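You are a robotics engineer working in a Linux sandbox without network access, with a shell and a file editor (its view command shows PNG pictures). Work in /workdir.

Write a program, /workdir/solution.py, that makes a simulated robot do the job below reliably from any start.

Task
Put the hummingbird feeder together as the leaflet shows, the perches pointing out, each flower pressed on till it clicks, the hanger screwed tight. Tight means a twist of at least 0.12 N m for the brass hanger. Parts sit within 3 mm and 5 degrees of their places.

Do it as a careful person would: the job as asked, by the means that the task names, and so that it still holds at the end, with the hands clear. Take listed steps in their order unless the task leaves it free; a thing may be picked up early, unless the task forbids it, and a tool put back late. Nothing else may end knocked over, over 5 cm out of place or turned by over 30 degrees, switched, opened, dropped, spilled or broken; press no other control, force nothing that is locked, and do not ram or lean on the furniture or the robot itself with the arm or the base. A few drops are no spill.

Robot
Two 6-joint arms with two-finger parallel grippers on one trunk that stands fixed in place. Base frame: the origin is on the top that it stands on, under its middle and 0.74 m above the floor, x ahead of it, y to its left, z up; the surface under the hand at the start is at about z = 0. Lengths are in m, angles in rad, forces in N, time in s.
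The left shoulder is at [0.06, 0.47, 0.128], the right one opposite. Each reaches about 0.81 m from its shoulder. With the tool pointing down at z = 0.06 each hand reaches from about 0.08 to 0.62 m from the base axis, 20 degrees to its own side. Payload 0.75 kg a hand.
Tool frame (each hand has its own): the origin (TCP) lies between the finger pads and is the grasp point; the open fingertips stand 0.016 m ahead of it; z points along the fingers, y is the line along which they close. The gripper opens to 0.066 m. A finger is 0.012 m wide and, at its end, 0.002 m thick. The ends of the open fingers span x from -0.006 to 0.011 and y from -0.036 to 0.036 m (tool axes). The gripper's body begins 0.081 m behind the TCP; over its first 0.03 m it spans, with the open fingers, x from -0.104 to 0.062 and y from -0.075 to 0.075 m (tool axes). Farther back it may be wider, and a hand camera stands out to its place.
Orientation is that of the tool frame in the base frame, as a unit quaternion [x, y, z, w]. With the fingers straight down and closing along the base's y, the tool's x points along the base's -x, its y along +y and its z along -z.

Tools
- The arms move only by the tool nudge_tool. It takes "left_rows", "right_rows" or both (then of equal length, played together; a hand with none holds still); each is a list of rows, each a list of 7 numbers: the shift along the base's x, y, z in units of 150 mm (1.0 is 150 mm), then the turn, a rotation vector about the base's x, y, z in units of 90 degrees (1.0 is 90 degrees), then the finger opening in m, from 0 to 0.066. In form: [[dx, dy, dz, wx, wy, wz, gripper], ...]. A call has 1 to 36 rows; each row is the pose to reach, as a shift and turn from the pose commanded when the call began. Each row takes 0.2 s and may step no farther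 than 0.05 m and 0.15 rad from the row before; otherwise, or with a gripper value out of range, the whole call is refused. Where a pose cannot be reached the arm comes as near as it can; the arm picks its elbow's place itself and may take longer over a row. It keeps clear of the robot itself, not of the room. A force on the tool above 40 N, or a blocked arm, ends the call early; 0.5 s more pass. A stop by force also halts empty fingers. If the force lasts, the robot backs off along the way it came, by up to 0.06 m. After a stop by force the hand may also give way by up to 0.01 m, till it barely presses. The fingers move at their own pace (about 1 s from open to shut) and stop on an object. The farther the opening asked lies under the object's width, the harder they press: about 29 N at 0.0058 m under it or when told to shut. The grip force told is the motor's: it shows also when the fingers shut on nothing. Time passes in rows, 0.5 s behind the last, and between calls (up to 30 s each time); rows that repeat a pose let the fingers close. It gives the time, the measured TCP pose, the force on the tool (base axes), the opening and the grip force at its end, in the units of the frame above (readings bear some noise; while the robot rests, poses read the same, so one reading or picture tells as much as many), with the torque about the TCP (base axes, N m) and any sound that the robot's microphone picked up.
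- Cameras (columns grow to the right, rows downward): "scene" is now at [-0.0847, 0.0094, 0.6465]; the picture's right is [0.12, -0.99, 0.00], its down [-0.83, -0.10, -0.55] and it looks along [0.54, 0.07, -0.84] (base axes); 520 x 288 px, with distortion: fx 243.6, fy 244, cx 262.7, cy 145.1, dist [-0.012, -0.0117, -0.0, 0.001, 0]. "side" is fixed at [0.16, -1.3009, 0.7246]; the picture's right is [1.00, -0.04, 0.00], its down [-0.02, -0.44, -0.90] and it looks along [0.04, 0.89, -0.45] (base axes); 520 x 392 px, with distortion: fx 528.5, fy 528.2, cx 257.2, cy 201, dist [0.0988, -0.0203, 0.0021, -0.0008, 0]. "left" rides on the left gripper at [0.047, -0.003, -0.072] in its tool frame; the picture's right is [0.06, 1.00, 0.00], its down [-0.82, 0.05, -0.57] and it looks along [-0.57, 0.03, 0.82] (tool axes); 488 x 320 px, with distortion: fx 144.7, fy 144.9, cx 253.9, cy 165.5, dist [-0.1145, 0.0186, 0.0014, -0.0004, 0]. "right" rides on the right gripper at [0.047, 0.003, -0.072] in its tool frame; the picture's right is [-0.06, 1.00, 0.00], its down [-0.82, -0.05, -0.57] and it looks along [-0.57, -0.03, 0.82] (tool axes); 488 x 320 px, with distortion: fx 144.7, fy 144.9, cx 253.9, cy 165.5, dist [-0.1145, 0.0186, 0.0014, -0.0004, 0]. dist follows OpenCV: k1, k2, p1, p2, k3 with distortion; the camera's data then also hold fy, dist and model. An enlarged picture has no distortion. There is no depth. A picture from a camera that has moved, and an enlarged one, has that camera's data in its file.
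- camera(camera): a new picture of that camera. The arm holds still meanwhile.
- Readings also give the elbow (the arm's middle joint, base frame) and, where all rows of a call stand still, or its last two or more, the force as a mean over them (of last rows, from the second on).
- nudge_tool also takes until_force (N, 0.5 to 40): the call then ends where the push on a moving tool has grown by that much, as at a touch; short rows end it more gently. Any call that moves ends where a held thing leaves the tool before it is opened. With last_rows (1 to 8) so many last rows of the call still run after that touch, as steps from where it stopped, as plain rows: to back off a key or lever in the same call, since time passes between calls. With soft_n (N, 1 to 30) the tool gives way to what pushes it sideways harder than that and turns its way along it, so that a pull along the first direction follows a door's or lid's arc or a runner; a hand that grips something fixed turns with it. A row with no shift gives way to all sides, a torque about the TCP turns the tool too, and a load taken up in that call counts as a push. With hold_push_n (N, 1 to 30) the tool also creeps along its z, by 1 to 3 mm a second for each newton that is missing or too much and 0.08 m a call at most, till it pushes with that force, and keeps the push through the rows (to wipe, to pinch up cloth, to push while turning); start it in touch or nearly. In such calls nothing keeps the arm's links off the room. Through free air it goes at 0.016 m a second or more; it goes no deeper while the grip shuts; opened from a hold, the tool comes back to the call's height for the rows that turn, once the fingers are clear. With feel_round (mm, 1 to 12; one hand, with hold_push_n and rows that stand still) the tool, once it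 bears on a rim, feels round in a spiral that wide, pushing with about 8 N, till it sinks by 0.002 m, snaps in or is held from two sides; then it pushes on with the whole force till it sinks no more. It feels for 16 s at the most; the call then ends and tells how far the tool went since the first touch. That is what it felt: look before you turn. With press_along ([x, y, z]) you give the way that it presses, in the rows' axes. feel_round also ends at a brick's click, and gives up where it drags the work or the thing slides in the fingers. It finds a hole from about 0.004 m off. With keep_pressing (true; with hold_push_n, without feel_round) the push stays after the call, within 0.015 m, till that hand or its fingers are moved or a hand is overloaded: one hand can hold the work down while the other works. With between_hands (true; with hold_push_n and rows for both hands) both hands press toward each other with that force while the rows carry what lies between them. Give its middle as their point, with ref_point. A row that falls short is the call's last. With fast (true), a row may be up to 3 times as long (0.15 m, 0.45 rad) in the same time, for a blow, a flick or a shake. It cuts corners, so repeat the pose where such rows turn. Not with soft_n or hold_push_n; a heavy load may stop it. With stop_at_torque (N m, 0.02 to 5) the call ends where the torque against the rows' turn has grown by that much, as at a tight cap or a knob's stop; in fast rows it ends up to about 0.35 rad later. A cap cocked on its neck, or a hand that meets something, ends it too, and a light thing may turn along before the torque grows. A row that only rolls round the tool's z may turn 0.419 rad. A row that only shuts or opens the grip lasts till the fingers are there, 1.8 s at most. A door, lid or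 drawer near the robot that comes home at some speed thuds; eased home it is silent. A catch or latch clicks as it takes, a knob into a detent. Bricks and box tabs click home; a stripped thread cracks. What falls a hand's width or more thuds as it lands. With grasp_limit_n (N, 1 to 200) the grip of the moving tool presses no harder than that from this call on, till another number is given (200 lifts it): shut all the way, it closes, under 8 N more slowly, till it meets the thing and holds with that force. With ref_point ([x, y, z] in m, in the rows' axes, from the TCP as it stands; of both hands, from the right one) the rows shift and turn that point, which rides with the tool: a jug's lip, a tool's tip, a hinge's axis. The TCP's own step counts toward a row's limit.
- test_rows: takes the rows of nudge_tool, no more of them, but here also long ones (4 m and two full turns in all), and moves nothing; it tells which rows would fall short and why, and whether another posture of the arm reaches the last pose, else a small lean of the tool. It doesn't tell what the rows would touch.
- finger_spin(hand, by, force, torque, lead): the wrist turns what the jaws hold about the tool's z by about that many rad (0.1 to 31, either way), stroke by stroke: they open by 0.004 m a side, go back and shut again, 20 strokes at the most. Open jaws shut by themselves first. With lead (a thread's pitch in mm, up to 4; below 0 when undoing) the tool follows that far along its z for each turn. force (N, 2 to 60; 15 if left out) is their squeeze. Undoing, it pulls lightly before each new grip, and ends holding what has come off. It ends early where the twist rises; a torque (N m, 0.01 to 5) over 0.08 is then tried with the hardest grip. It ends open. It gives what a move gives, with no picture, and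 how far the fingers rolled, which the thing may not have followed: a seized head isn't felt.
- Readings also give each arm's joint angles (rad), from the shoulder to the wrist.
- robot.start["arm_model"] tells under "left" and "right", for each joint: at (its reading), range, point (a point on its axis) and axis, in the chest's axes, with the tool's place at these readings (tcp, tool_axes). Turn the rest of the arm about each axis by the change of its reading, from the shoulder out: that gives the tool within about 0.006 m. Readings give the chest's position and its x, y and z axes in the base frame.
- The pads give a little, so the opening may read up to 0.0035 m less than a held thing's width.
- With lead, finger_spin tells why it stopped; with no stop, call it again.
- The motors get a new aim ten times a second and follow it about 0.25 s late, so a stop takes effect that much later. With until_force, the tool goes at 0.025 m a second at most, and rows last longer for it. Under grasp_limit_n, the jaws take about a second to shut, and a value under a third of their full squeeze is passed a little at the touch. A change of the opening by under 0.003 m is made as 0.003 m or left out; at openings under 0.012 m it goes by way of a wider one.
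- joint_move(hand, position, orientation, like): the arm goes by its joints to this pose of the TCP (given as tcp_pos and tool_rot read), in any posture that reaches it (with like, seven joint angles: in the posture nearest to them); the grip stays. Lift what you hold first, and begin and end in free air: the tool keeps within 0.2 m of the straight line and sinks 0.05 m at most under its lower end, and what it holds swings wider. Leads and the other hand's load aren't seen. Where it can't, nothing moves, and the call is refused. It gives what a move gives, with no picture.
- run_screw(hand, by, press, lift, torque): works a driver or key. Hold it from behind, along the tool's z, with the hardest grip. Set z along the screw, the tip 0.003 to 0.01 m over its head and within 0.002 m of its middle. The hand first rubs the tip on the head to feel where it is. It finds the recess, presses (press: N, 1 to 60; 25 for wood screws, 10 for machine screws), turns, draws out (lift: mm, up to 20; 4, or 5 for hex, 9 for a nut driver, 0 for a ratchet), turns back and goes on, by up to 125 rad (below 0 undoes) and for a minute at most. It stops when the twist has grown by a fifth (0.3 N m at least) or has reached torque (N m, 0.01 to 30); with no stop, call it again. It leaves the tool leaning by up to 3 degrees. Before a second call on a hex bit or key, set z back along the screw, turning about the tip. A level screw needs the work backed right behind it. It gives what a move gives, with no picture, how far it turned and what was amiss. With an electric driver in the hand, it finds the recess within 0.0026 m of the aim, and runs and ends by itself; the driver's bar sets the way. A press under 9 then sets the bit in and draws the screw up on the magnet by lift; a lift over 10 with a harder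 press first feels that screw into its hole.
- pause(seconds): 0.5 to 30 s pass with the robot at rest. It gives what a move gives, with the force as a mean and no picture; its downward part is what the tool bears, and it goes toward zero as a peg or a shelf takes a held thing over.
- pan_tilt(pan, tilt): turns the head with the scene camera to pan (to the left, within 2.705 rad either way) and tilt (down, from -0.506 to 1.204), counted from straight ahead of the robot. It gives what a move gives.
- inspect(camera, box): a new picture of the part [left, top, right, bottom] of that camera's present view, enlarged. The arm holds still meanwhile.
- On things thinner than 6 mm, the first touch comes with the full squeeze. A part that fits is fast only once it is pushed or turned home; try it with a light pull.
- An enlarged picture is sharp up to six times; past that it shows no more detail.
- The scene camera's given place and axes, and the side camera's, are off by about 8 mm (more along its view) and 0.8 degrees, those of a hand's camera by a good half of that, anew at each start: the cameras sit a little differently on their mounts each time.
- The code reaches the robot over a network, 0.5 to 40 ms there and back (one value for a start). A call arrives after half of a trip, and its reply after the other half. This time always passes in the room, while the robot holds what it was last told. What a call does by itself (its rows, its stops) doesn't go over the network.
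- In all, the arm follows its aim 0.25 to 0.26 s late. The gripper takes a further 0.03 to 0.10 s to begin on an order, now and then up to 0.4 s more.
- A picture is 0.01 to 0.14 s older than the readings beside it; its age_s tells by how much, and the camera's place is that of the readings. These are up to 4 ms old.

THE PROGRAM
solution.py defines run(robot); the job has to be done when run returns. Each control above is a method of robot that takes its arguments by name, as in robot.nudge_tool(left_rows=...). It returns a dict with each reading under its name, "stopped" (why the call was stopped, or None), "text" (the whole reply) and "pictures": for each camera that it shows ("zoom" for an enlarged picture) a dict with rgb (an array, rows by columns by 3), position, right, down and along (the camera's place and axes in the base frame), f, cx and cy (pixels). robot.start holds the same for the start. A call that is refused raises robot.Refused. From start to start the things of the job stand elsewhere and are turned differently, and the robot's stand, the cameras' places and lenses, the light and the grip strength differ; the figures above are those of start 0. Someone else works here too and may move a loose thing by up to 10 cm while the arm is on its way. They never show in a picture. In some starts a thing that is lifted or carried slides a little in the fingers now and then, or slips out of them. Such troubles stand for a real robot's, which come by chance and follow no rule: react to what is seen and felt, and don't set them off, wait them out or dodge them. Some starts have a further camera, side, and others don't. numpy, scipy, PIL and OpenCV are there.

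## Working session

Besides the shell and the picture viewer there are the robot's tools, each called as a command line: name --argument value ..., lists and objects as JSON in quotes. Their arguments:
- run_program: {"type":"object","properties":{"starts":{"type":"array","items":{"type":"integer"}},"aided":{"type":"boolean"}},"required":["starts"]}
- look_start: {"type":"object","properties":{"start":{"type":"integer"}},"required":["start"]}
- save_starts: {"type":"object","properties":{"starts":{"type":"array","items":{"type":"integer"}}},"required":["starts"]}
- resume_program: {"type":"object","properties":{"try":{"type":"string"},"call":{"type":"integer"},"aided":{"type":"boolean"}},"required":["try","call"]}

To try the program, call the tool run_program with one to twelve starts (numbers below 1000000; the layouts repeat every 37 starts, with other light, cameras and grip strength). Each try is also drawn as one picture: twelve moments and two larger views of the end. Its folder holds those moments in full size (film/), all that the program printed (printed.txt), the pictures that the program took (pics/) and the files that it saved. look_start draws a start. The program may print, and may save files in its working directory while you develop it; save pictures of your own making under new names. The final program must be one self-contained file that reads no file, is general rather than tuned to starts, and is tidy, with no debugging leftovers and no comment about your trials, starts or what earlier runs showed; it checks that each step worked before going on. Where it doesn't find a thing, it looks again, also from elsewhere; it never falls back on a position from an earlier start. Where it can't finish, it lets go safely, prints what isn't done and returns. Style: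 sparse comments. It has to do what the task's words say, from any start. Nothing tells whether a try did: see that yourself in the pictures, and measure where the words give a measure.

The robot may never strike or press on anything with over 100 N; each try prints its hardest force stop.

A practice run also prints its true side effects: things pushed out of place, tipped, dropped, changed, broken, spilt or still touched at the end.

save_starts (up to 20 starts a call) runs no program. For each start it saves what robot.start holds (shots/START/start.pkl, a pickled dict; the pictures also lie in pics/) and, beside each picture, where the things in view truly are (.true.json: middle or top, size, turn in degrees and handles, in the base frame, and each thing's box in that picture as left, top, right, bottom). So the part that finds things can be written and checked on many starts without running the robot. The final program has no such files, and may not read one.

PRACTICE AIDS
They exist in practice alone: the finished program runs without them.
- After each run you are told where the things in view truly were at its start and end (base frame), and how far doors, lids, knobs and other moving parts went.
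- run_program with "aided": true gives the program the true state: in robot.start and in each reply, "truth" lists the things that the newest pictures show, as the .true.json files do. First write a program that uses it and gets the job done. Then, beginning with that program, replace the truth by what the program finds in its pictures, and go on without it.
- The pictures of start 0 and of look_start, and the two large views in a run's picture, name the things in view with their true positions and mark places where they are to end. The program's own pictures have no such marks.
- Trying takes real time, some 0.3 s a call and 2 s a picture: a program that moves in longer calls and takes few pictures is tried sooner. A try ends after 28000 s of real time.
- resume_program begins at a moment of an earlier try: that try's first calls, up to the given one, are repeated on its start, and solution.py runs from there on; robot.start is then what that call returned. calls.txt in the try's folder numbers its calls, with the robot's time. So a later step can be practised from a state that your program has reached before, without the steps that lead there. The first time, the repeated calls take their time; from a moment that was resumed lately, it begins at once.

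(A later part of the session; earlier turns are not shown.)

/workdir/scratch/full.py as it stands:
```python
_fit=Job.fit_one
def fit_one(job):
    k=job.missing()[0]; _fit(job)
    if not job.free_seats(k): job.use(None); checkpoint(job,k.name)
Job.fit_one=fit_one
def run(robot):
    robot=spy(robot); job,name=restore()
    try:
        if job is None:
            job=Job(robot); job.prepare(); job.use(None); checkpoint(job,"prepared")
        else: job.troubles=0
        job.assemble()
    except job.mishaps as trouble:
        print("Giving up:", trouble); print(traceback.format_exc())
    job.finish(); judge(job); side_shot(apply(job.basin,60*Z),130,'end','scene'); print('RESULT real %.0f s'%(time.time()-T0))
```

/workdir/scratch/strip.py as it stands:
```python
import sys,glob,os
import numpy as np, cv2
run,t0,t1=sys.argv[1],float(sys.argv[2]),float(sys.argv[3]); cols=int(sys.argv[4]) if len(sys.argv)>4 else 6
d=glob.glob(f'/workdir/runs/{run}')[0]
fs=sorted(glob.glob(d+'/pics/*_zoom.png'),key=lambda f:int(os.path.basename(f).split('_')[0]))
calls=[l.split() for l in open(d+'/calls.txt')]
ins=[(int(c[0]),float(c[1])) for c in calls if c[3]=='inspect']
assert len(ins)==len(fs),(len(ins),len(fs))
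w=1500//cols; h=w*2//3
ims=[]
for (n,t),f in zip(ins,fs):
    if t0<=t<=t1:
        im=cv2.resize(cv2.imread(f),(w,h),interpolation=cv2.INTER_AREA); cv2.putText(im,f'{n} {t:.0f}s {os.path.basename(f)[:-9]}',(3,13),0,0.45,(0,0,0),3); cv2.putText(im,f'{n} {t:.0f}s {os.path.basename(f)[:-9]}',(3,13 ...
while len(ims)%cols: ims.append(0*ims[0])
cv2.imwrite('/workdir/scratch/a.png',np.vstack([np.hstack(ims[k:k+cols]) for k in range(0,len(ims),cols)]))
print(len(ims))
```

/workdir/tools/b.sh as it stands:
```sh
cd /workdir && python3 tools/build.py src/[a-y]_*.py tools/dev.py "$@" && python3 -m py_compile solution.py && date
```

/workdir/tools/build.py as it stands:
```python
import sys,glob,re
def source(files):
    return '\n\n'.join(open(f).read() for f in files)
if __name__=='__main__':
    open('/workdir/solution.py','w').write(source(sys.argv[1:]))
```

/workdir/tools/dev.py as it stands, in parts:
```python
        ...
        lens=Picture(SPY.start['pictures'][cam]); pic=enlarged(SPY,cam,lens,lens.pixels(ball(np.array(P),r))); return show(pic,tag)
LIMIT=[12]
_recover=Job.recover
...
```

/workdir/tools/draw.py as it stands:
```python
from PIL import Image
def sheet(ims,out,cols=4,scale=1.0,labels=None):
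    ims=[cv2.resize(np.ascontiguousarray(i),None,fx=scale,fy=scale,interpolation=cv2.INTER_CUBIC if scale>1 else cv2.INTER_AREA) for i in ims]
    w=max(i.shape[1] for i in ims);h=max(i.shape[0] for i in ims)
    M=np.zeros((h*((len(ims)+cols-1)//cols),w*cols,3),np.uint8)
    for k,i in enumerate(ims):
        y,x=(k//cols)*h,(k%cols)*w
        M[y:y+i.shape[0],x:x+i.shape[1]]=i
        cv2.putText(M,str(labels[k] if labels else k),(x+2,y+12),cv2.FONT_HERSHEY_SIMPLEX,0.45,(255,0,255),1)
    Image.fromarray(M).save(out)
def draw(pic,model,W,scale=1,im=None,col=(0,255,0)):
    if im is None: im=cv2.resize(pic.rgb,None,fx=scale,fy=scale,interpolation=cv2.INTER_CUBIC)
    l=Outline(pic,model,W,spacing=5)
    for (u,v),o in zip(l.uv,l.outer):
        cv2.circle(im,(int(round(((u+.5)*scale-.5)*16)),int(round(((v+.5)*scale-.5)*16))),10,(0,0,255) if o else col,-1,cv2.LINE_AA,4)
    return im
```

```bash
cd /workdir && sed -i 's/^LIMIT=\[12\]/LIMIT=[22]/' tools/dev.py && sh tools/b.sh scratch/full.py
```

```text
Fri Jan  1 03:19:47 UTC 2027
```

run_program --starts '[33,34,27,3,5,22]' --aided true

```text
start 33: the program crashed; ended at 44 s after 38 calls; force stops 0; side effects: none; picture: runs/054_start33/film.png
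truly, at the start (base frame, m): nectar basin middle [0.333, 0.032, 0.047], turned 18.0 degrees; feeder perch middle [0.193, 0.243, 0.018], turned 90.0 degrees; feeder perch middle [0.193, 0.333, 0.018], turned 90.0 degrees; feeder perch middle [0.268, 0.243, 0.018], turned 90.0 degrees; feeder perch middle [0.268, 0.333, 0.018], turned 90.0 degrees; basin gasket middle [0.391, 0.264, 0.015], turned -90.0 degrees; feeder cover middle [0.38, -0.2, 0.027], turned -90.0 degrees; bee guard middle [0.276, -0.145, 0.023], turned -41.0 degrees; bee guard middle [0.374, -0.076, 0.006], turned -123.0 degrees; bee guard middle [0.322, -0.084, 0.013], turned -10.0 degrees; bee guard middle [0.28, -0.212, 0.023], turned -152.0 degrees; ant moat middle [0.255, 0.4, 0.023], turned -95.0 degrees; feeder flower middle [0.145, -0.139, 0.011], turned 89.0 degrees; feeder flower middle [0.1, -0.07, 0.011], turned 71.0 degrees; feeder flower middle [0.115, -0.262, 0.011], turned 108.0 degrees; feeder flower middle [0.148, -0.336, 0.011], turned 57.0 degrees
truly, at the end (base frame, m): nectar basin middle [0.333, 0.032, 0.047], turned 18.0 degrees; feeder perch middle [0.193, 0.243, 0.018], turned 90.0 degrees; feeder perch middle [0.193, 0.333, 0.018], turned 90.0 degrees; feeder perch middle [0.268, 0.243, 0.018], turned 90.0 degrees; feeder perch middle [0.268, 0.333, 0.018], turned 90.0 degrees; basin gasket middle [0.391, 0.264, 0.015], turned -90.0 degrees; feeder cover middle [0.38, -0.2, 0.027], turned -90.0 degrees; bee guard middle [0.276, -0.145, 0.023], turned -41.0 degrees; bee guard middle [0.374, -0.076, 0.006], turned -123.0 degrees; bee guard middle [0.322, -0.084, 0.013], turned -10.0 degrees; bee guard middle [0.28, -0.212, 0.023], turned -152.0 degrees; ant moat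 middle [0.255, 0.4, 0.023], turned -95.0 degrees; feeder flower middle [0.145, -0.139, 0.011], turned 89.0 degrees; feeder flower middle [0.1, -0.07, 0.011], turned 71.0 degrees; feeder flower middle [0.115, -0.262, 0.011], turned 108.0 degrees; feeder flower middle [0.148, -0.336, 0.011], turned 57.0 degrees
Traceback (most recent call last):
  File "solution.py", line 2419, in run
    job=Job(robot); job.prepare(); job.use(None); checkpoint(job,"prepared")
                    ~~~~~~~~~~~^^
  File "solution.py", line 2175, in prepare
    self.persist(lambda: all(arm.known for arm in self.arms), self.learn_arm, 9)
    ~~~~~~~~~~~~^^^^^^^^^^^^^^^^^^^^^^^^^^^^^^^^^^^^^^^^^^^^^^^^^^^^^^^^^^^^^^^^
  File "solution.py", line 2119, in persist
    action()
    ~~~~~~^^
  File "solution.py", line 2132, in learn_arm
    self.site_basin()
    ~~~~~~~~~~~~~~~^^
  File "solution.py", line 2147, in site_basin
    site, self.hemmed = basin_site(self.arms, rest, self.seen, bool(self.free_seats(PERCH)), self.hemmed), []
                        ~~~~~~~~~~^^^^^^^^^^^^^^^^^^^^^^^^^^^^^^^^^^^^^^^^^^^^^^^^^^^^^^^^^^^^^^^^^^^^^^^
  File "solution.py", line 2284, in h
    t=time.process_time(); r=f(*a,**k); g(r,*a,**k)
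                                        ~^^^^^^^^^^
TypeError: _() takes 5 positional arguments but 6 were given

start 34: the program crashed; ended at 43 s after 37 calls; force stops 0; side effects: none; picture: runs/054_start34/film.png
truly, at the start (base frame, m): nectar basin middle [0.341, 0.112, 0.047], turned 168.0 degrees; feeder perch middle [0.208, 0.454, 0.018], turned 67.0 degrees; feeder perch middle [0.272, 0.352, 0.018], turned -67.0 degrees; feeder perch middle [0.267, 0.249, 0.018], turned 161.0 degrees; feeder perch middle [0.197, 0.322, 0.018], turned -109.0 degrees; basin gasket middle [0.391, 0.314, 0.015], turned -90.0 degrees; feeder cover middle [0.38, -0.15, 0.027], turned -90.0 degrees; bee guard middle [0.431, -0.034, 0.012], turned -21.0 degrees; bee guard middle [0.328, -0.055, 0.023], turned -178.0 degrees; bee guard middle [0.262, -0.203, 0.017], turned 5.0 degrees; bee guard middle [0.253, -0.111, 0.023], turned 9.0 degrees; ant moat middle [0.355, 0.432, 0.023], turned -90.0 degrees; feeder flower middle [0.115, -0.072, 0.011], turned -137.0 degrees; feeder flower middle [0.197, -0.121, 0.021], turned -90.0 degrees; feeder flower middle [0.128, -0.149, 0.011], turned 120.0 degrees; feeder flower middle [0.25, -0.273, 0.011], turned 54.0 degrees
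truly, at the end (base frame, m): nectar basin middle [0.341, 0.112, 0.047], turned 168.0 degrees; feeder perch middle [0.208, 0.454, 0.018], turned 67.0 degrees; feeder perch middle [0.272, 0.352, 0.018], turned -67.0 degrees; feeder perch middle [0.267, 0.249, 0.018], turned 161.0 degrees; feeder perch middle [0.197, 0.322, 0.018], turned -109.0 degrees; basin gasket middle [0.391, 0.314, 0.015], turned -90.0 degrees; feeder cover middle [0.38, -0.15, 0.027], turned -90.0 degrees; bee guard middle [0.431, -0.034, 0.012], turned -21.0 degrees; bee guard middle [0.328, -0.055, 0.023], turned -178.0 degrees; bee guard middle [0.262, -0.203, 0.017], turned 5.0 degrees; bee guard middle [0.253, -0.111, 0.023], turned 9.0 degrees; ant moat middle [0.355, 0.432, 0.023], turned -90.0 degrees; feeder flower middle [0.115, -0.072, 0.011], turned -137.0 degrees; feeder flower middle [0.197, -0.121, 0.021], turned -90.0 degrees; feeder flower middle [0.128, -0.149, 0.011], turned 120.0 degrees; feeder flower middle [0.25, -0.273, 0.011], turned 54.0 degrees
Traceback (most recent call last):
  File "solution.py", line 2419, in run
    job=Job(robot); job.prepare(); job.use(None); checkpoint(job,"prepared")
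                    ~~~~~~~~~~~^^
  File "solution.py", line 2175, in prepare
    self.persist(lambda: all(arm.known for arm in self.arms), self.learn_arm, 9)
    ~~~~~~~~~~~~^^^^^^^^^^^^^^^^^^^^^^^^^^^^^^^^^^^^^^^^^^^^^^^^^^^^^^^^^^^^^^^^
  File "solution.py", line 2119, in persist
    action()
    ~~~~~~^^
  File "solution.py", line 2132, in learn_arm
    self.site_basin()
    ~~~~~~~~~~~~~~~^^
  File "solution.py", line 2147, in site_basin
    site, self.hemmed = basin_site(self.arms, rest, self.seen, bool(self.free_seats(PERCH)), self.hemmed), []
                        ~~~~~~~~~~^^^^^^^^^^^^^^^^^^^^^^^^^^^^^^^^^^^^^^^^^^^^^^^^^^^^^^^^^^^^^^^^^^^^^^^
  File "solution.py", line 2284, in h
    t=time.process_time(); r=f(*a,**k); g(r,*a,**k)
                                        ~^^^^^^^^^^
TypeError: _() takes 5 positional arguments but 6 were given

start 27: the program crashed; ended at 42 s after 37 calls; force stops 0; side effects: none; picture: runs/054_start27/film.png
truly, at the start (base frame, m): nectar basin middle [0.28, 0.01, 0.047], turned 58.0 degrees; feeder perch middle [0.186, 0.177, 0.018], turned -108.0 degrees; feeder perch middle [0.151, 0.291, 0.015], turned 107.0 degrees; feeder perch middle [0.268, 0.193, 0.018], turned 90.0 degrees; feeder perch middle [0.382, 0.332, 0.018], turned -167.0 degrees; basin gasket middle [0.391, 0.214, 0.015], turned -90.0 degrees; feeder cover middle [0.38, -0.25, 0.027], turned -90.0 degrees; bee guard middle [0.367, -0.129, 0.007], turned 107.0 degrees; bee guard middle [0.342, -0.119, 0.007], turned -130.0 degrees; bee guard middle [0.275, -0.262, 0.023], turned -139.0 degrees; bee guard middle [0.339, -0.347, 0.023], turned 66.0 degrees; ant moat middle [0.261, 0.352, 0.023], turned -64.0 degrees;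 feeder flower middle [0.146, -0.054, 0.011], turned 2.0 degrees; feeder flower middle [0.115, -0.138, 0.011], turned 39.0 degrees; feeder flower middle [0.106, -0.305, 0.011], turned -48.0 degrees; feeder flower middle [0.129, -0.246, 0.011], turned 79.0 degrees
truly, at the end (base frame, m): nectar basin middle [0.28, 0.01, 0.047], turned 58.0 degrees; feeder perch middle [0.186, 0.177, 0.018], turned -108.0 degrees; feeder perch middle [0.151, 0.291, 0.015], turned 107.0 degrees; feeder perch middle [0.268, 0.193, 0.018], turned 90.0 degrees; feeder perch middle [0.382, 0.332, 0.018], turned -167.0 degrees; basin gasket middle [0.391, 0.214, 0.015], turned -90.0 degrees; feeder cover middle [0.38, -0.25, 0.027], turned -90.0 degrees; bee guard middle [0.367, -0.129, 0.007], turned 107.0 degrees; bee guard middle [0.342, -0.119, 0.007], turned -130.0 degrees; bee guard middle [0.275, -0.262, 0.023], turned -139.0 degrees; bee guard middle [0.339, -0.347, 0.023], turned 66.0 degrees; ant moat middle [0.261, 0.352, 0.023], turned -64.0 degrees; feeder flower middle [0.146, -0.054, 0.011], turned 2.0 degrees; feeder flower middle [0.115, -0.138, 0.011], turned 39.0 degrees; feeder flower middle [0.106, -0.305, 0.011], turned -48.0 degrees; feeder flower middle [0.129, -0.246, 0.011], turned 79.0 degrees
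Traceback (most recent call last):
  File "solution.py", line 2419, in run
    job=Job(robot); job.prepare(); job.use(None); checkpoint(job,"prepared")
                    ~~~~~~~~~~~^^
  File "solution.py", line 2175, in prepare
    self.persist(lambda: all(arm.known for arm in self.arms), self.learn_arm, 9)
    ~~~~~~~~~~~~^^^^^^^^^^^^^^^^^^^^^^^^^^^^^^^^^^^^^^^^^^^^^^^^^^^^^^^^^^^^^^^^
  File "solution.py", line 2119, in persist
    action()
    ~~~~~~^^
  File "solution.py", line 2132, in learn_arm
    self.site_basin()
    ~~~~~~~~~~~~~~~^^
  File "solution.py", line 2147, in site_basin
    site, self.hemmed = basin_site(self.arms, rest, self.seen, bool(self.free_seats(PERCH)), self.hemmed), []
                        ~~~~~~~~~~^^^^^^^^^^^^^^^^^^^^^^^^^^^^^^^^^^^^^^^^^^^^^^^^^^^^^^^^^^^^^^^^^^^^^^^
  File "solution.py", line 2284, in h
    t=time.process_time(); r=f(*a,**k); g(r,*a,**k)
                                        ~^^^^^^^^^^
TypeError: _() takes 5 positional arguments but 6 were given

start 3: the program crashed; ended at 39 s after 37 calls; force stops 0; side effects: none; picture: runs/054_start3/film.png
truly, at the start (base frame, m): nectar basin middle [0.25, 0.0, 0.047], turned -47.0 degrees; feeder perch middle [0.193, 0.193, 0.018], turned 90.0 degrees; feeder perch middle [0.193, 0.265, 0.018], turned 102.0 degrees; feeder perch middle [0.276, 0.209, 0.018], turned 54.0 degrees; feeder perch middle [0.158, 0.348, 0.016], turned -179.0 degrees; basin gasket middle [0.391, 0.214, 0.015], turned -90.0 degrees; feeder cover middle [0.38, -0.25, 0.027], turned -90.0 degrees; bee guard middle [0.336, -0.132, 0.013], turned -81.0 degrees; bee guard middle [0.238, -0.186, 0.023], turned -6.0 degrees; bee guard middle [0.387, -0.348, 0.023],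 turned 30.0 degrees; bee guard middle [0.285, -0.296, 0.023], turned 92.0 degrees; ant moat middle [0.349, 0.349, 0.023], turned 12.0 degrees; feeder flower middle [0.119, -0.198, 0.011], turned 95.0 degrees; feeder flower middle [0.197, -0.159, 0.021], turned 80.0 degrees; feeder flower middle [0.187, -0.329, 0.021], turned 127.0 degrees; feeder flower middle [0.17, -0.387, 0.011], turned -99.0 degrees
truly, at the end (base frame, m): nectar basin middle [0.25, 0.0, 0.047], turned -47.0 degrees; feeder perch middle [0.193, 0.193, 0.018], turned 90.0 degrees; feeder perch middle [0.193, 0.265, 0.018], turned 102.0 degrees; feeder perch middle [0.276, 0.209, 0.018], turned 54.0 degrees; feeder perch middle [0.158, 0.348, 0.016], turned -179.0 degrees; basin gasket middle [0.391, 0.214, 0.015], turned -90.0 degrees; feeder cover middle [0.38, -0.25, 0.027], turned -90.0 degrees; bee guard middle [0.336, -0.132, 0.013], turned -81.0 degrees; bee guard middle [0.238, -0.186, 0.023], turned -6.0 degrees; bee guard middle [0.387, -0.348, 0.023], turned 30.0 degrees; bee guard middle [0.285, -0.296, 0.023], turned 92.0 degrees; ant moat middle [0.349, 0.349, 0.023], turned 12.0 degrees; feeder flower middle [0.119, -0.198, 0.011], turned 95.0 degrees; feeder flower middle [0.197, -0.159, 0.021], turned 80.0 degrees; feeder flower middle [0.187, -0.329, 0.021], turned 127.0 degrees; feeder flower middle [0.17, -0.387, 0.011], turned -99.0 degrees
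Traceback (most recent call last):
  File "solution.py", line 2419, in run
    job=Job(robot); job.prepare(); job.use(None); checkpoint(job,"prepared")
                    ~~~~~~~~~~~^^
  File "solution.py", line 2175, in prepare
    self.persist(lambda: all(arm.known for arm in self.arms), self.learn_arm, 9)
    ~~~~~~~~~~~~^^^^^^^^^^^^^^^^^^^^^^^^^^^^^^^^^^^^^^^^^^^^^^^^^^^^^^^^^^^^^^^^
  File "solution.py", line 2119, in persist
    action()
    ~~~~~~^^
  File "solution.py", line 2132, in learn_arm
    self.site_basin()
    ~~~~~~~~~~~~~~~^^
  File "solution.py", line 2147, in site_basin
    site, self.hemmed = basin_site(self.arms, rest, self.seen, bool(self.free_seats(PERCH)), self.hemmed), []
                        ~~~~~~~~~~^^^^^^^^^^^^^^^^^^^^^^^^^^^^^^^^^^^^^^^^^^^^^^^^^^^^^^^^^^^^^^^^^^^^^^^
  File "solution.py", line 2284, in h
    t=time.process_time(); r=f(*a,**k); g(r,*a,**k)
                                        ~^^^^^^^^^^
TypeError: _() takes 5 positional arguments but 6 were given

start 5: the program crashed; ended at 40 s after 37 calls; force stops 0; side effects: none; picture: runs/054_start5/film.png
truly, at the start (base frame, m): nectar basin middle [0.326, -0.006, 0.047], turned 7.0 degrees; feeder perch middle [0.174, 0.192, 0.018], turned 73.0 degrees; feeder perch middle [0.193, 0.283, 0.018], turned 90.0 degrees; feeder perch middle [0.208, 0.353, 0.018], turned 149.0 degrees; feeder perch middle [0.243, 0.181, 0.018], turned -97.0 degrees; basin gasket middle [0.391, 0.214, 0.015], turned -90.0 degrees; feeder cover middle [0.442, -0.32, 0.025], turned 176.0 degrees; bee guard middle [0.241, -0.168, 0.023], turned 24.0 degrees; bee guard middle [0.338, -0.135, 0.013], turned 152.0 degrees; bee guard middle [0.397, -0.133, 0.013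], turned 126.0 degrees; bee guard middle [0.291, -0.155, 0.023], turned -37.0 degrees; ant moat middle [0.355, 0.332, 0.023], turned -90.0 degrees; feeder flower middle [0.211, -0.225, 0.021], turned -141.0 degrees; feeder flower middle [0.122, -0.095, 0.011], turned -64.0 degrees; feeder flower middle [0.137, -0.273, 0.011], turned 110.0 degrees; feeder flower middle [0.152, -0.359, 0.011], turned 9.0 degrees
truly, at the end (base frame, m): nectar basin middle [0.326, -0.006, 0.047], turned 7.0 degrees; feeder perch middle [0.174, 0.192, 0.018], turned 73.0 degrees; feeder perch middle [0.193, 0.283, 0.018], turned 90.0 degrees; feeder perch middle [0.208, 0.353, 0.018], turned 149.0 degrees; feeder perch middle [0.243, 0.181, 0.018], turned -97.0 degrees; basin gasket middle [0.391, 0.214, 0.015], turned -90.0 degrees; feeder cover middle [0.442, -0.32, 0.025], turned 176.0 degrees; bee guard middle [0.241, -0.168, 0.023], turned 24.0 degrees; bee guard middle [0.338, -0.135, 0.013], turned 152.0 degrees; bee guard middle [0.397, -0.133, 0.013], turned 126.0 degrees; bee guard middle [0.291, -0.155, 0.023], turned -37.0 degrees; ant moat middle [0.355, 0.332, 0.023], turned -90.0 degrees; feeder flower middle [0.211, -0.225, 0.021], turned -141.0 degrees; feeder flower middle [0.122, -0.095, 0.011], turned -64.0 degrees; feeder flower middle [0.137, -0.273, 0.011], turned 110.0 degrees; feeder flower middle [0.152, -0.359, 0.011], turned 9.0 degrees
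Traceback (most recent call last):
  File "solution.py", line 2419, in run
    job=Job(robot); job.prepare(); job.use(None); checkpoint(job,"prepared")
                    ~~~~~~~~~~~^^
  File "solution.py", line 2175, in prepare
    self.persist(lambda: all(arm.known for arm in self.arms), self.learn_arm, 9)
    ~~~~~~~~~~~~^^^^^^^^^^^^^^^^^^^^^^^^^^^^^^^^^^^^^^^^^^^^^^^^^^^^^^^^^^^^^^^^
  File "solution.py", line 2119, in persist
    action()
    ~~~~~~^^
  File "solution.py", line 2132, in learn_arm
    self.site_basin()
    ~~~~~~~~~~~~~~~^^
  File "solution.py", line 2147, in site_basin
    site, self.hemmed = basin_site(self.arms, rest, self.seen, bool(self.free_seats(PERCH)), self.hemmed), []
                        ~~~~~~~~~~^^^^^^^^^^^^^^^^^^^^^^^^^^^^^^^^^^^^^^^^^^^^^^^^^^^^^^^^^^^^^^^^^^^^^^^
  File "solution.py", line 2284, in h
    t=time.process_time(); r=f(*a,**k); g(r,*a,**k)
                                        ~^^^^^^^^^^
TypeError: _() takes 5 positional arguments but 6 were given

start 22: the program crashed; ended at 41 s after 37 calls; force stops 0; side effects: none; picture: runs/054_start22/film.png
truly, at the start (base frame, m): nectar basin middle [0.343, -0.006, 0.047], turned -4.0 degrees; feeder perch middle [0.158, 0.184, 0.013], turned -76.0 degrees; feeder perch middle [0.169, 0.321, 0.018], turned 180.0 degrees; feeder perch middle [0.269, 0.211, 0.018], turned 75.0 degrees; feeder perch middle [0.302, 0.33, 0.018], turned 72.0 degrees; basin gasket middle [0.391, 0.214, 0.015], turned -90.0 degrees; feeder cover middle [0.429, -0.317, 0.026], turned -165.0 degrees; bee guard middle [0.272, -0.125, 0.013], turned 170.0 degrees; bee guard middle [0.241, -0.141, 0.023], turned -74.0 degrees; bee guard middle [0.257, -0.299, 0.023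], turned -143.0 degrees; bee guard middle [0.431, -0.143, 0.023], turned -92.0 degrees; ant moat middle [0.236, 0.122, 0.018], turned 132.0 degrees; feeder flower middle [0.171, -0.06, 0.011], turned 25.0 degrees; feeder flower middle [0.125, -0.184, 0.011], turned 49.0 degrees; feeder flower middle [0.194, -0.261, 0.021], turned 22.0 degrees; feeder flower middle [0.109, -0.28, 0.011], turned -74.0 degrees
truly, at the end (base frame, m): nectar basin middle [0.343, -0.006, 0.047], turned -4.0 degrees; feeder perch middle [0.158, 0.184, 0.013], turned -76.0 degrees; feeder perch middle [0.169, 0.321, 0.018], turned 180.0 degrees; feeder perch middle [0.269, 0.211, 0.018], turned 75.0 degrees; feeder perch middle [0.302, 0.33, 0.018], turned 72.0 degrees; basin gasket middle [0.391, 0.214, 0.015], turned -90.0 degrees; feeder cover middle [0.429, -0.317, 0.026], turned -165.0 degrees; bee guard middle [0.272, -0.125, 0.013], turned 170.0 degrees; bee guard middle [0.241, -0.141, 0.023], turned -74.0 degrees; bee guard middle [0.257, -0.299, 0.023], turned -143.0 degrees; bee guard middle [0.431, -0.143, 0.023], turned -92.0 degrees; ant moat middle [0.236, 0.122, 0.018], turned 132.0 degrees; feeder flower middle [0.171, -0.06, 0.011], turned 25.0 degrees; feeder flower middle [0.125, -0.184, 0.011], turned 49.0 degrees; feeder flower middle [0.194, -0.261, 0.021], turned 22.0 degrees; feeder flower middle [0.109, -0.28, 0.011], turned -74.0 degrees
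Traceback (most recent call last):
  File "solution.py", line 2419, in run
    job=Job(robot); job.prepare(); job.use(None); checkpoint(job,"prepared")
                    ~~~~~~~~~~~^^
  File "solution.py", line 2175, in prepare
    self.persist(lambda: all(arm.known for arm in self.arms), self.learn_arm, 9)
    ~~~~~~~~~~~~^^^^^^^^^^^^^^^^^^^^^^^^^^^^^^^^^^^^^^^^^^^^^^^^^^^^^^^^^^^^^^^^
  File "solution.py", line 2119, in persist
    action()
    ~~~~~~^^
  File "solution.py", line 2132, in learn_arm
    self.site_basin()
    ~~~~~~~~~~~~~~~^^
  File "solution.py", line 2147, in site_basin
    site, self.hemmed = basin_site(self.arms, rest, self.seen, bool(self.free_seats(PERCH)), self.hemmed), []
                        ~~~~~~~~~~^^^^^^^^^^^^^^^^^^^^^^^^^^^^^^^^^^^^^^^^^^^^^^^^^^^^^^^^^^^^^^^^^^^^^^^
  File "solution.py", line 2284, in h
    t=time.process_time(); r=f(*a,**k); g(r,*a,**k)
                                        ~^^^^^^^^^^
TypeError: _() takes 5 positional arguments but 6 were given
```

```bash
cd /workdir; cat tools/dev.py; cat tools/b.sh; ls; ls runs | tail -20; grep -n "basin_site" -r src
```

```text
import pickle, time, os, glob, io, sys, traceback
np.set_printoptions(precision=1,suppress=True,linewidth=200)
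exec(open('/workdir/tools/draw.py').read())
class Spy:
    def __init__(s,robot): s.r=robot; s.start=robot.start; s.Refused=robot.Refused; s.n=0; s.t=robot.start['t']; s.last=robot.start; s.truth={}; s.tests=0
    def __getattr__(s,k):
        f=getattr(s.r,k)
        def call(**kw):
            r=f(**kw); s.n+=1
            if 't' in r: s.t=r['t']; s.last=r
            if 'truth' in r and k in('inspect','camera'): s.truth=r['truth']
            for t in (r.get('truth') or {}).get('things',[]) if isinstance(r.get('truth'),dict) else r.get('truth') or []:
                if 'hanger' in t['name'] and t['centre'][2]>0.1 and k=='inspect' and not QUIET: log('   HANGER',t['centre'],t['foot_top_z'],t['yaw'],t['tilt'])
            if k=='test_rows': s.tests+=1; return r
            for line in r['text'].split('\n'):
                if line.strip() and 'stops so far' not in line and k not in('inspect','camera') and not re.match(r'(left|right)_(tcp|tool|contact|torque|finger|joint|elbow|mean)|t:|chest|head|picture|zoom|scene|truth|(left|right) joints allow',line): log('   >>',k,line[:400])
            return r
        return call
_print=print
def print(*a,**k):
    _print(*a,file=open('log.txt','a'))
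    if re.search('Trying|No |RESULT|Not done|Done|Giving',' '.join(map(str,a))): _print(' '.join(map(str,a))[:150],flush=True)
def log(*a): print('[%4d %5.0f]'%(SPY.n,SPY.t),*a)
class _P(pickle.Pickler):
    def persistent_id(s,o):
        if isinstance(o,Spy): return 'robot'
        if o is getattr(SPY,'Refused',0): return 'Refused'
        if isinstance(o,Kind): return [k for k,v in globals().items() if v is o][0]
        if isinstance(o,type) and o.__name__ in globals() and globals()[o.__name__] is o and o.__module__==Spy.__module__: return o.__name__
class _U(pickle.Unpickler):
    def persistent_load(s,k): return SPY if k=='robot' else SPY.Refused if k=='Refused' else globals()[k]
def dump(name,*things):
    os.makedirs('dbg',exist_ok=True); _P(open('dbg/'+name+'.pkl','wb')).dump(things)
def checkpoint(state,name):
    os.makedirs('/workdir/scratch/ck',exist_ok=True)
    r=SPY.pause(seconds=0.5)
    _P(open('/workdir/scratch/ck/%.1f_%s.pkl'%(SPY.t,'_'.join(map(str,r['left_tcp_pos']))),'wb')).dump((state,name,SPY.n))
    log('CHECKPOINT',name,'call',SPY.n,'t',SPY.t)
def restore():
    if SPY.start['t']==0: return None,None
    key=np.r_[SPY.t/100,SPY.start['left_tcp_pos']]
    def far(f):
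        v=np.array(list(map(float,os.path.basename(f)[:-4].split('_')))); v[0]/=100
        return np.linalg.norm(v-key)
    f=min(glob.glob('/workdir/scratch/ck/*.pkl'),key=far); print('restore',f,far(f))
    state,name,SPY.n=_U(open(f,'rb')).load()
    for k,v in dict(asides=0,searches=0,doubts=[],cloth=NOTHING,tilts=[],rounds=0,tugs=[0]*4,hemmed=[]).items(): state.__dict__.setdefault(k,v)
    state.placed=[(k,min(k.seats,key=lambda s:norm(s[:3,3]-g[:3,3])) if k is PERCH else g) for k,g in state.placed]
    for arm in state.arms: arm.note(SPY.start); arm.command_present_pose()
    return state,name
NSHOW=[0]
def show(pic,tag,*fits):
    os.makedirs('dbg',exist_ok=True); im=pic.rgb.copy()
    for model,W in fits:
        try: draw(pic,model,W,1,im)
        except Exception: pass
    NSHOW[0]+=1; Image.fromarray(im).save('dbg/%03d_%s.jpg'%(NSHOW[0],tag.replace(' ','')),quality=92); return '#%d'%NSHOW[0]
def keep(tag,*things):
    things=list(things)
    for k,p in enumerate(things):
        if isinstance(p,Picture): p=things[k]=copy.copy(p); p.smooth=None; p.tints={}
    dump('%03d_%s'%(NSHOW[0],tag.replace(' ','')),*things)
def fmt(W): return '%s tilt %.0f@%.0f yaw %.0f'%(W[:3,3],angle(W[:3,2],Z)/DEG,bearing(W[:,2])/DEG,bearing(W[:,0])/DEG)
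def rel(A,B): return difference(A,B)/np.r_[1,1,1,DEG,DEG,DEG]
def ffmt(f): return 'score %.2f/%.2f share %.2f'%(f.score,f.inner,f.share)
def after(owner,name):
    def deco(g):
        f=getattr(owner,name) if owner else globals()[name]
        def h(*a,**k):
            t=time.process_time(); r=f(*a,**k); g(r,*a,**k)
            if time.process_time()-t>4 and not owner: log('   slow',name,'%.1f'%(time.process_time()-t))
            return r
        setattr(owner,name,h) if owner else globals().__setitem__(name,h)
    return deco
def spy(robot):
    global SPY
    SPY=Spy(robot); return SPY
def truth_near(p,name):
    T=[t for t in (SPY.truth.get('things',[]) if isinstance(SPY.truth,dict) else SPY.truth) if name in t['name']]
    return min(T,key=lambda t:norm(np.array(t['centre'])*1000-p)) if T else None
@after(None,'identify')
def _(f,pics,kind,guessed):
    t=f and truth_near(apply(f.W,kind.mark),kind.name.split()[-1])
    log('identify',kind.name,*[show(pic,'id_'+kind.name,*([(kind.model,f.W)] if f else [])) for pic in pics],*((ffmt(f),fmt(f.W)) if f else ('NONE',)),*(('TRUE',np.array(t['centre'])*1000,t['foot_top_z'],t['tilt']) if t else ())); keep('id',*pics,kind,GUESS[0],t)
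GUESS=[None]
@after(None,'guesses')
def _(g,pic,kind,at,floors):
    GUESS[0]=(at,floors)
    if not g: log('no guess',kind.name,at[:2],show(pic,'no_'+kind.name)); keep('no',pic,kind,at,floors)
@after(Arm,'send')
def _(r,arm,aims,**k):
    if r: log('   SHORT',r[:20],'wanted',np.array(aims[-1])*100,'q',arm.q*100,'slack',round(min(arm.chain.slack(q) for q in aims)))
@after(None,'follow_part')
def _(f,pic,kind,W):
    log('  follow',kind.name,show(pic,'fo_'+kind.name,(kind.model,f.W)),ffmt(f),rel(W,f.W)); keep('fo',pic,kind,W)
@after(None,'fit_load')
def _(f,pic,load):
    d=twist(load.H,inv(pic.tool)@f.W)
    log('  held',show(pic,'held_'+load.kind.name,(f.model,f.W)),ffmt(f),'hold moved',apply(inv(pic.tool)@f.W,load.point)-apply(load.H,load.point),d[3:]/DEG); keep('held',pic,load)
@after(Job,'fit_feeder')
def _(f,job,pic,at=None):
    log('  feeder',show(pic,'feeder',(f.model,f.W)),ffmt(f),fmt(f.W) if job.basin is None or at is not None else rel(job.basin,f.W)); keep('feeder',pic,job.basin,job.placed,at)
@after(None,'sight_basin')
def _(f,pic,basin,sure): show(pic,'cal',(f.model,f.W)); f.score<0.75 and log('  cal view',NSHOW,ffmt(f))
@after(None,'solve_offsets')
def _(r,arm,sights,guess): arm.dev=r[1]
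@after(None,'calibrate')
def _(B,arm,guess): log('calibrated',arm.hand,arm.offsets/DEG,fmt(B),'misfits',arm.dev,'mount',rel(arm.told_mount,arm.mount))
@after(Job,'survey')
def _(r,job):
    os.makedirs('dbg',exist_ok=True); NSHOW[0]+=1; Image.fromarray(job.top.smooth[::-1,::-1].astype(np.uint8)).save('dbg/%03d_top.jpg'%NSHOW[0],quality=92); keep('top',*job.pics,job.seen); log('survey #%d'%NSHOW[0])
@after(Job,'choose')
def _(r,job,arm,kind,fit,aims):
    g=r[0]; T=g.tool(fit.W); log('  grasp',arm.hand,getattr(r[1],'__name__','lay'),'width',g.hold.width,'pitch %.0f tilt %.0f side %.0f skew'%(angle(g.H[:3,2],-Z)/DEG,angle(T[:3,2],-Z)/DEG,camera_side(T)/DEG),rotvec(g.skew)/DEG,'tests',SPY.tests)
@after(Job,'pick')
def _(r,job,arm,grasp,W): log('  picked gap',arm.gap,'force',arm.reply[arm.hand+'_finger_force'])
@after(Job,'vantage')
def _(V,job,arm,T): log('  vantage',(V[:3,3]-T[:3,3]),'tilt %.0f side %.0f'%(angle(T[:3,2],-Z)/DEG,camera_side(T)/DEG),'at',T[:3,3])
@after(Job,'touch_down')
def _(W,job,arm,T): log('  set down',fmt(W))
@after(None,'basin_site')
def _(W,arms,top,seen,bare): log('site',fmt(seen),'->',W is not None and fmt(W))
TRACK=[None]
@after(Arm,'follow')
def _(r,arm,path,free=True):
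    if TRACK[0] is not None: TRACK[1].append('%s%s'%('' if free else '!',-arm.miss(TRACK[0]))+('' if free else 'F%.0f'%arm.force[2]))
@after(Arm,'feel')
def _(r,arm): TRACK[1].append('FELT%s gap %.1f'%(-arm.miss(TRACK[0]),arm.gap))
def tracked(name,pos):
    f=getattr(Job,name)
    def h(job,*a,**k):
        TRACK[:]=[a[pos],[]]
        try: r=f(job,*a,**k); return r
        finally: log('  '+name,' '.join(TRACK[1])); TRACK[:]=[None]
    setattr(Job,name,h)
tracked('lower',1); tracked('seat',1)
@after(Job,'press_flower')
def _(r,job,arm,goal): log('  pressed',r)
@after(Arm,'press')
def _(r,arm,force): TRACK[0] is None and log('   press',force,arm.tool[:3,3],arm.force)
def side_shot(P,r,tag,cam='side'):
    if cam in SPY.start['pictures']:
        lens=Picture(SPY.start['pictures'][cam]); pic=enlarged(SPY,cam,lens,lens.pixels(ball(np.array(P),r))); return show(pic,tag)
LIMIT=[22]
_recover=Job.recover
def recover(job):
    e=sys.exc_info()[1]
    if e is not None and not isinstance(e,Trouble): print('RESULT exception',repr(e)); print(traceback.format_exc())
    if job.troubles>LIMIT[0]: raise SystemExit('too many troubles')
    _recover(job)
Job.recover=recover
@after(Job,'confirm')
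def _(r,job,kind,arm=None):
    log('  confirm',kind.name,r,'real %.0f'%(time.time()-T0)); job.troubles+=not r
    if job.troubles>LIMIT[0]: raise SystemExit('too many troubles')
T0=time.time()
def judge(job):
    uv=job.eye.pixels(apply(job.basin,[[0,0,150]]))[0]; r=SPY.inspect(camera='scene',box=[int(uv[0]-20),int(uv[1]-22),int(uv[0]+20),int(uv[1])])
    r=SPY.camera(camera='scene'); T=r.get('truth')
    if not T: return
    T=T['things'] if isinstance(T,dict) else T
    b=[t for t in T if 'nectar' in t['name']][0]
    for t in T:
        d=(np.array(t['centre'])-b['centre'])*1000
        if norm(flat(d))<130: log('TRUTH',t['name'],'r %.1f at %.1f z %.0f'%(norm(flat(d)),wrap(bearing(d)-(b['yaw']+45)*DEG,np.pi/2)/DEG,t['centre'][2]*1000),t['foot_top_z'],'yaw',wrap(t['yaw']-b['yaw']-45,90),'tilt',t['tilt'])

ROLLS=[]
@after(Arm,'roll')
def _(r,arm,to,push): ROLLS.append('%.0f/%.0f'%(r*100,arm.force[2])); print('roll %.2f tq'%to,np.array(arm.reply[arm.hand+'_torque'])*100,'F',arm.force,'tips',apply(arm.tool,[0,0,TIPS[2]]),'gap %.1f'%arm.gap,file=open('roll.txt','a')) if 0 else _print('roll %.2f tq'%to,np.array(arm.reply[arm.hand+'_torque'])*100,'F',arm.force,'tips',apply(arm.tool,[0,0,TIPS[2]]),'gap %.1f'%arm.gap,file=open('roll.txt','a'))
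@after(Job,'unhand')
def _(r,job,arm,opening):
    if abs(arm.gap-arm.opening)>1.2: log('  GAP',arm.gap,arm.opening)
    if ROLLS: log('  stroke',' '.join(ROLLS),'tips',apply(inv(job.basin),apply(arm.tool,[0,0,TIPS[2]]))); ROLLS.clear()

QUIET=[]
def true_tilts(job):
    T=SPY.truth.get('things',[]) if isinstance(SPY.truth,dict) else SPY.truth
    b=[t for t in T if 'nectar' in t['name']]
    return ' '.join('%d:%d/%s'%p for p in sorted((round(((t['yaw']-bearing(job.basin[:,0])/DEG+45)%360)//90),t['tilt'],round(wrap(t['yaw']-b[0]['yaw']-45,90)) if b else '?') for t in T if 'perch' in t['name']))
JOB=[None]
_ways=Job.perch_ways
def perch_ways(job,seat):
    for r in _ways(job,seat): way_log(r,job,seat); yield r
Job.perch_ways=perch_ways
def way_log(r,job,seat):
    QUIET.append(1); JOB[0]=job; arm,V,g=r; T=job.basin@seat@inv(g.H)
    log('access',(job.rounds-1)%4,arm.hand,'view side %.0f tilt %.0f'%(wrap(camera_side(V)-bearing((job.basin@seat)[:,0]))/DEG,angle(V[:3,2],-Z)/DEG),'hold',g.hold.point,'side %.0f tilt %.0f'%(wrap(camera_side(T)-bearing((job.basin@seat)[:,0]))/DEG,angle(T[:3,2],-Z)/DEG),'tests',SPY.tests)
@after(None,'fit_droop')
def _(f,pic,W): log('  DROOP',(JOB[0].rounds-1)%4,show(pic,'droop',(f.model,f.W)),ffmt(f),rel(W,f.W),'TRUE',true_tilts(JOB[0])); keep('droop',pic,W)
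_rake=Job.rake
def rake(job,arm,around,T):
    p=arm.tool[:3,3]; _rake(job,arm,around,T); log('  RAKE',[round(around.cost(T@pose(Y*d),arm.opening+3),1) for d in (-12,-4,0,4,12)],'low',round(arm.lowest(T)-around.table),arm.tool[:3,3]-p)
Job.rake=rake
cd /workdir && python3 tools/build.py src/[a-y]_*.py tools/dev.py "$@" && python3 -m py_compile solution.py && date
__pycache__
old
pics
runs
scratch
shots
solution.py
src
start0
tools
050_start22
050_start27
050_start28
050_start3
050_start5
050_start8
051_start21
052_start21
053_start31
053_start32
053_start33
053_start34
053_start35
053_start36
054_start22
054_start27
054_start3
054_start33
054_start34
054_start5
src/i_plan.py:172:def basin_site(arms, top, seen, bare, shunned):
src/j_job.py:629:        site, self.hemmed = basin_site(self.arms, rest, self.seen, bool(self.free_seats(PERCH)), self.hemmed), []
```

```bash
cd /workdir; sed -i 's/^def _(W,arms,top,seen,bare): log(.site./def _(W,arms,top,seen,bare,shunned): log(\x27site\x27/' tools/dev.py; grep -n "shunned" tools/dev.py; cat scratch/full.py; diff -r scratch/src_053 src; sh tools/b.sh scratch/full.py
```

```text
122:def _(W,arms,top,seen,bare,shunned): log('site',fmt(seen),'->',W is not None and fmt(W))
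_fit=Job.fit_one
def fit_one(job):
    k=job.missing()[0]; _fit(job)
    if not job.free_seats(k): job.use(None); checkpoint(job,k.name)
Job.fit_one=fit_one
def run(robot):
    robot=spy(robot); job,name=restore()
    try:
        if job is None:
            job=Job(robot); job.prepare(); job.use(None); checkpoint(job,"prepared")
        else: job.troubles=0
        job.assemble()
    except job.mishaps as trouble:
        print("Giving up:", trouble); print(traceback.format_exc())
    job.finish(); judge(job); side_shot(apply(job.basin,60*Z),130,'end','scene'); print('RESULT real %.0f s'%(time.time()-T0))
diff -r scratch/src_053/a_geo.py src/a_geo.py
223c223
<         return P[np.unique(P.round(1), axis=0, return_index=True)[1]]
---
>         return P[np.sort(np.unique(P.round(1), axis=0, return_index=True)[1])]
diff -r scratch/src_053/g_sight.py src/g_sight.py
79a80,86
> def sleeves(pic, about, z):
>     """Where the sleeves, which are fixed to a board and may hold the bee guards, stand near a point."""
>     top = TopView([pic], about - 60, about + 60, z)
>     brown = top.mean(tint(top, "brown"), 3, 10) - 2 * top.mean(ramp(tint(top, "red"), 0.8, 1), 0, 14)
>     return top.P[(brown > 0.22) & (brown >= cv2.dilate(brown, top.ring(0, 24)))]
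> 
> 
diff -r scratch/src_053/i_plan.py src/i_plan.py
32c32
<     return P[P[:, 2] > -12][::2], P[(P[:, 2] < -25) & (P[:, 2] > -140)][::9]
---
>     return P[P[:, 2] > -12], P[(P[:, 2] < -25) & (P[:, 2] > -140)][::9]
55a56
>         self.sleeves = sleeves(pic, flat(W[:3, 3]), self.table + 23) if kind is GUARD else NOTHING
61a63,68
>     def pinch(self, T, width):
>         """The cost of closing the jaws on one of the board's sleeves, by which they would lift the board."""
>         P = apply(T, probes(round(width) - 4)[0])
>         P = flat(P[P[:, 2] < self.table + 25])
>         return 12 * ramp(norm(P[:, None] - flat(self.sleeves)).min(initial=99), 11.5, 7.5)
> 
92c99,100
<         found.append((cost + crowding + body_cost(arm, top, T, grasp.opening), number, grasp))
---
>         cost += crowding + around.pinch(T, hold.width) + body_cost(arm, top, T, grasp.opening)
>         found.append((cost, number, grasp))
164,165c172,173
< def basin_site(arms, top, seen, bare):
<     """A better place for the basin, now at `seen`, with room for its perches and in easy reach of both arms. Or None."""
---
> def basin_site(arms, top, seen, bare, shunned):
>     """A better place for the basin, now at `seen`, or None. It needs room for its perches and easy reach of both arms."""
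183c191
<         return far + (wrist + 2 * post) * bare
---
>         return far + (wrist + 2 * post) * bare + sum(5 * ramp(norm(p - at), 130, 85) for at in shunned)
diff -r scratch/src_053/j_job.py src/j_job.py
7c7
<         self.site, self.moves, self.asides = None, 0, 0
---
>         self.site, self.moves, self.asides, self.hemmed = None, 0, 0, []
259a260,262
>         point = apply(fit.W, kind.mark)
>         if not kind.wide and kind is not BASIN and point[2] < 20 and 70 < norm(flat(point - self.basin[:3, 3])) < 115:
>             self.site, self.hemmed = None, [flat(point)]
626c629
<         site = basin_site(self.arms, rest, self.seen, bool(self.free_seats(PERCH)))
---
>         site, self.hemmed = basin_site(self.arms, rest, self.seen, bool(self.free_seats(PERCH)), self.hemmed), []
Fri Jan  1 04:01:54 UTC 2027
```

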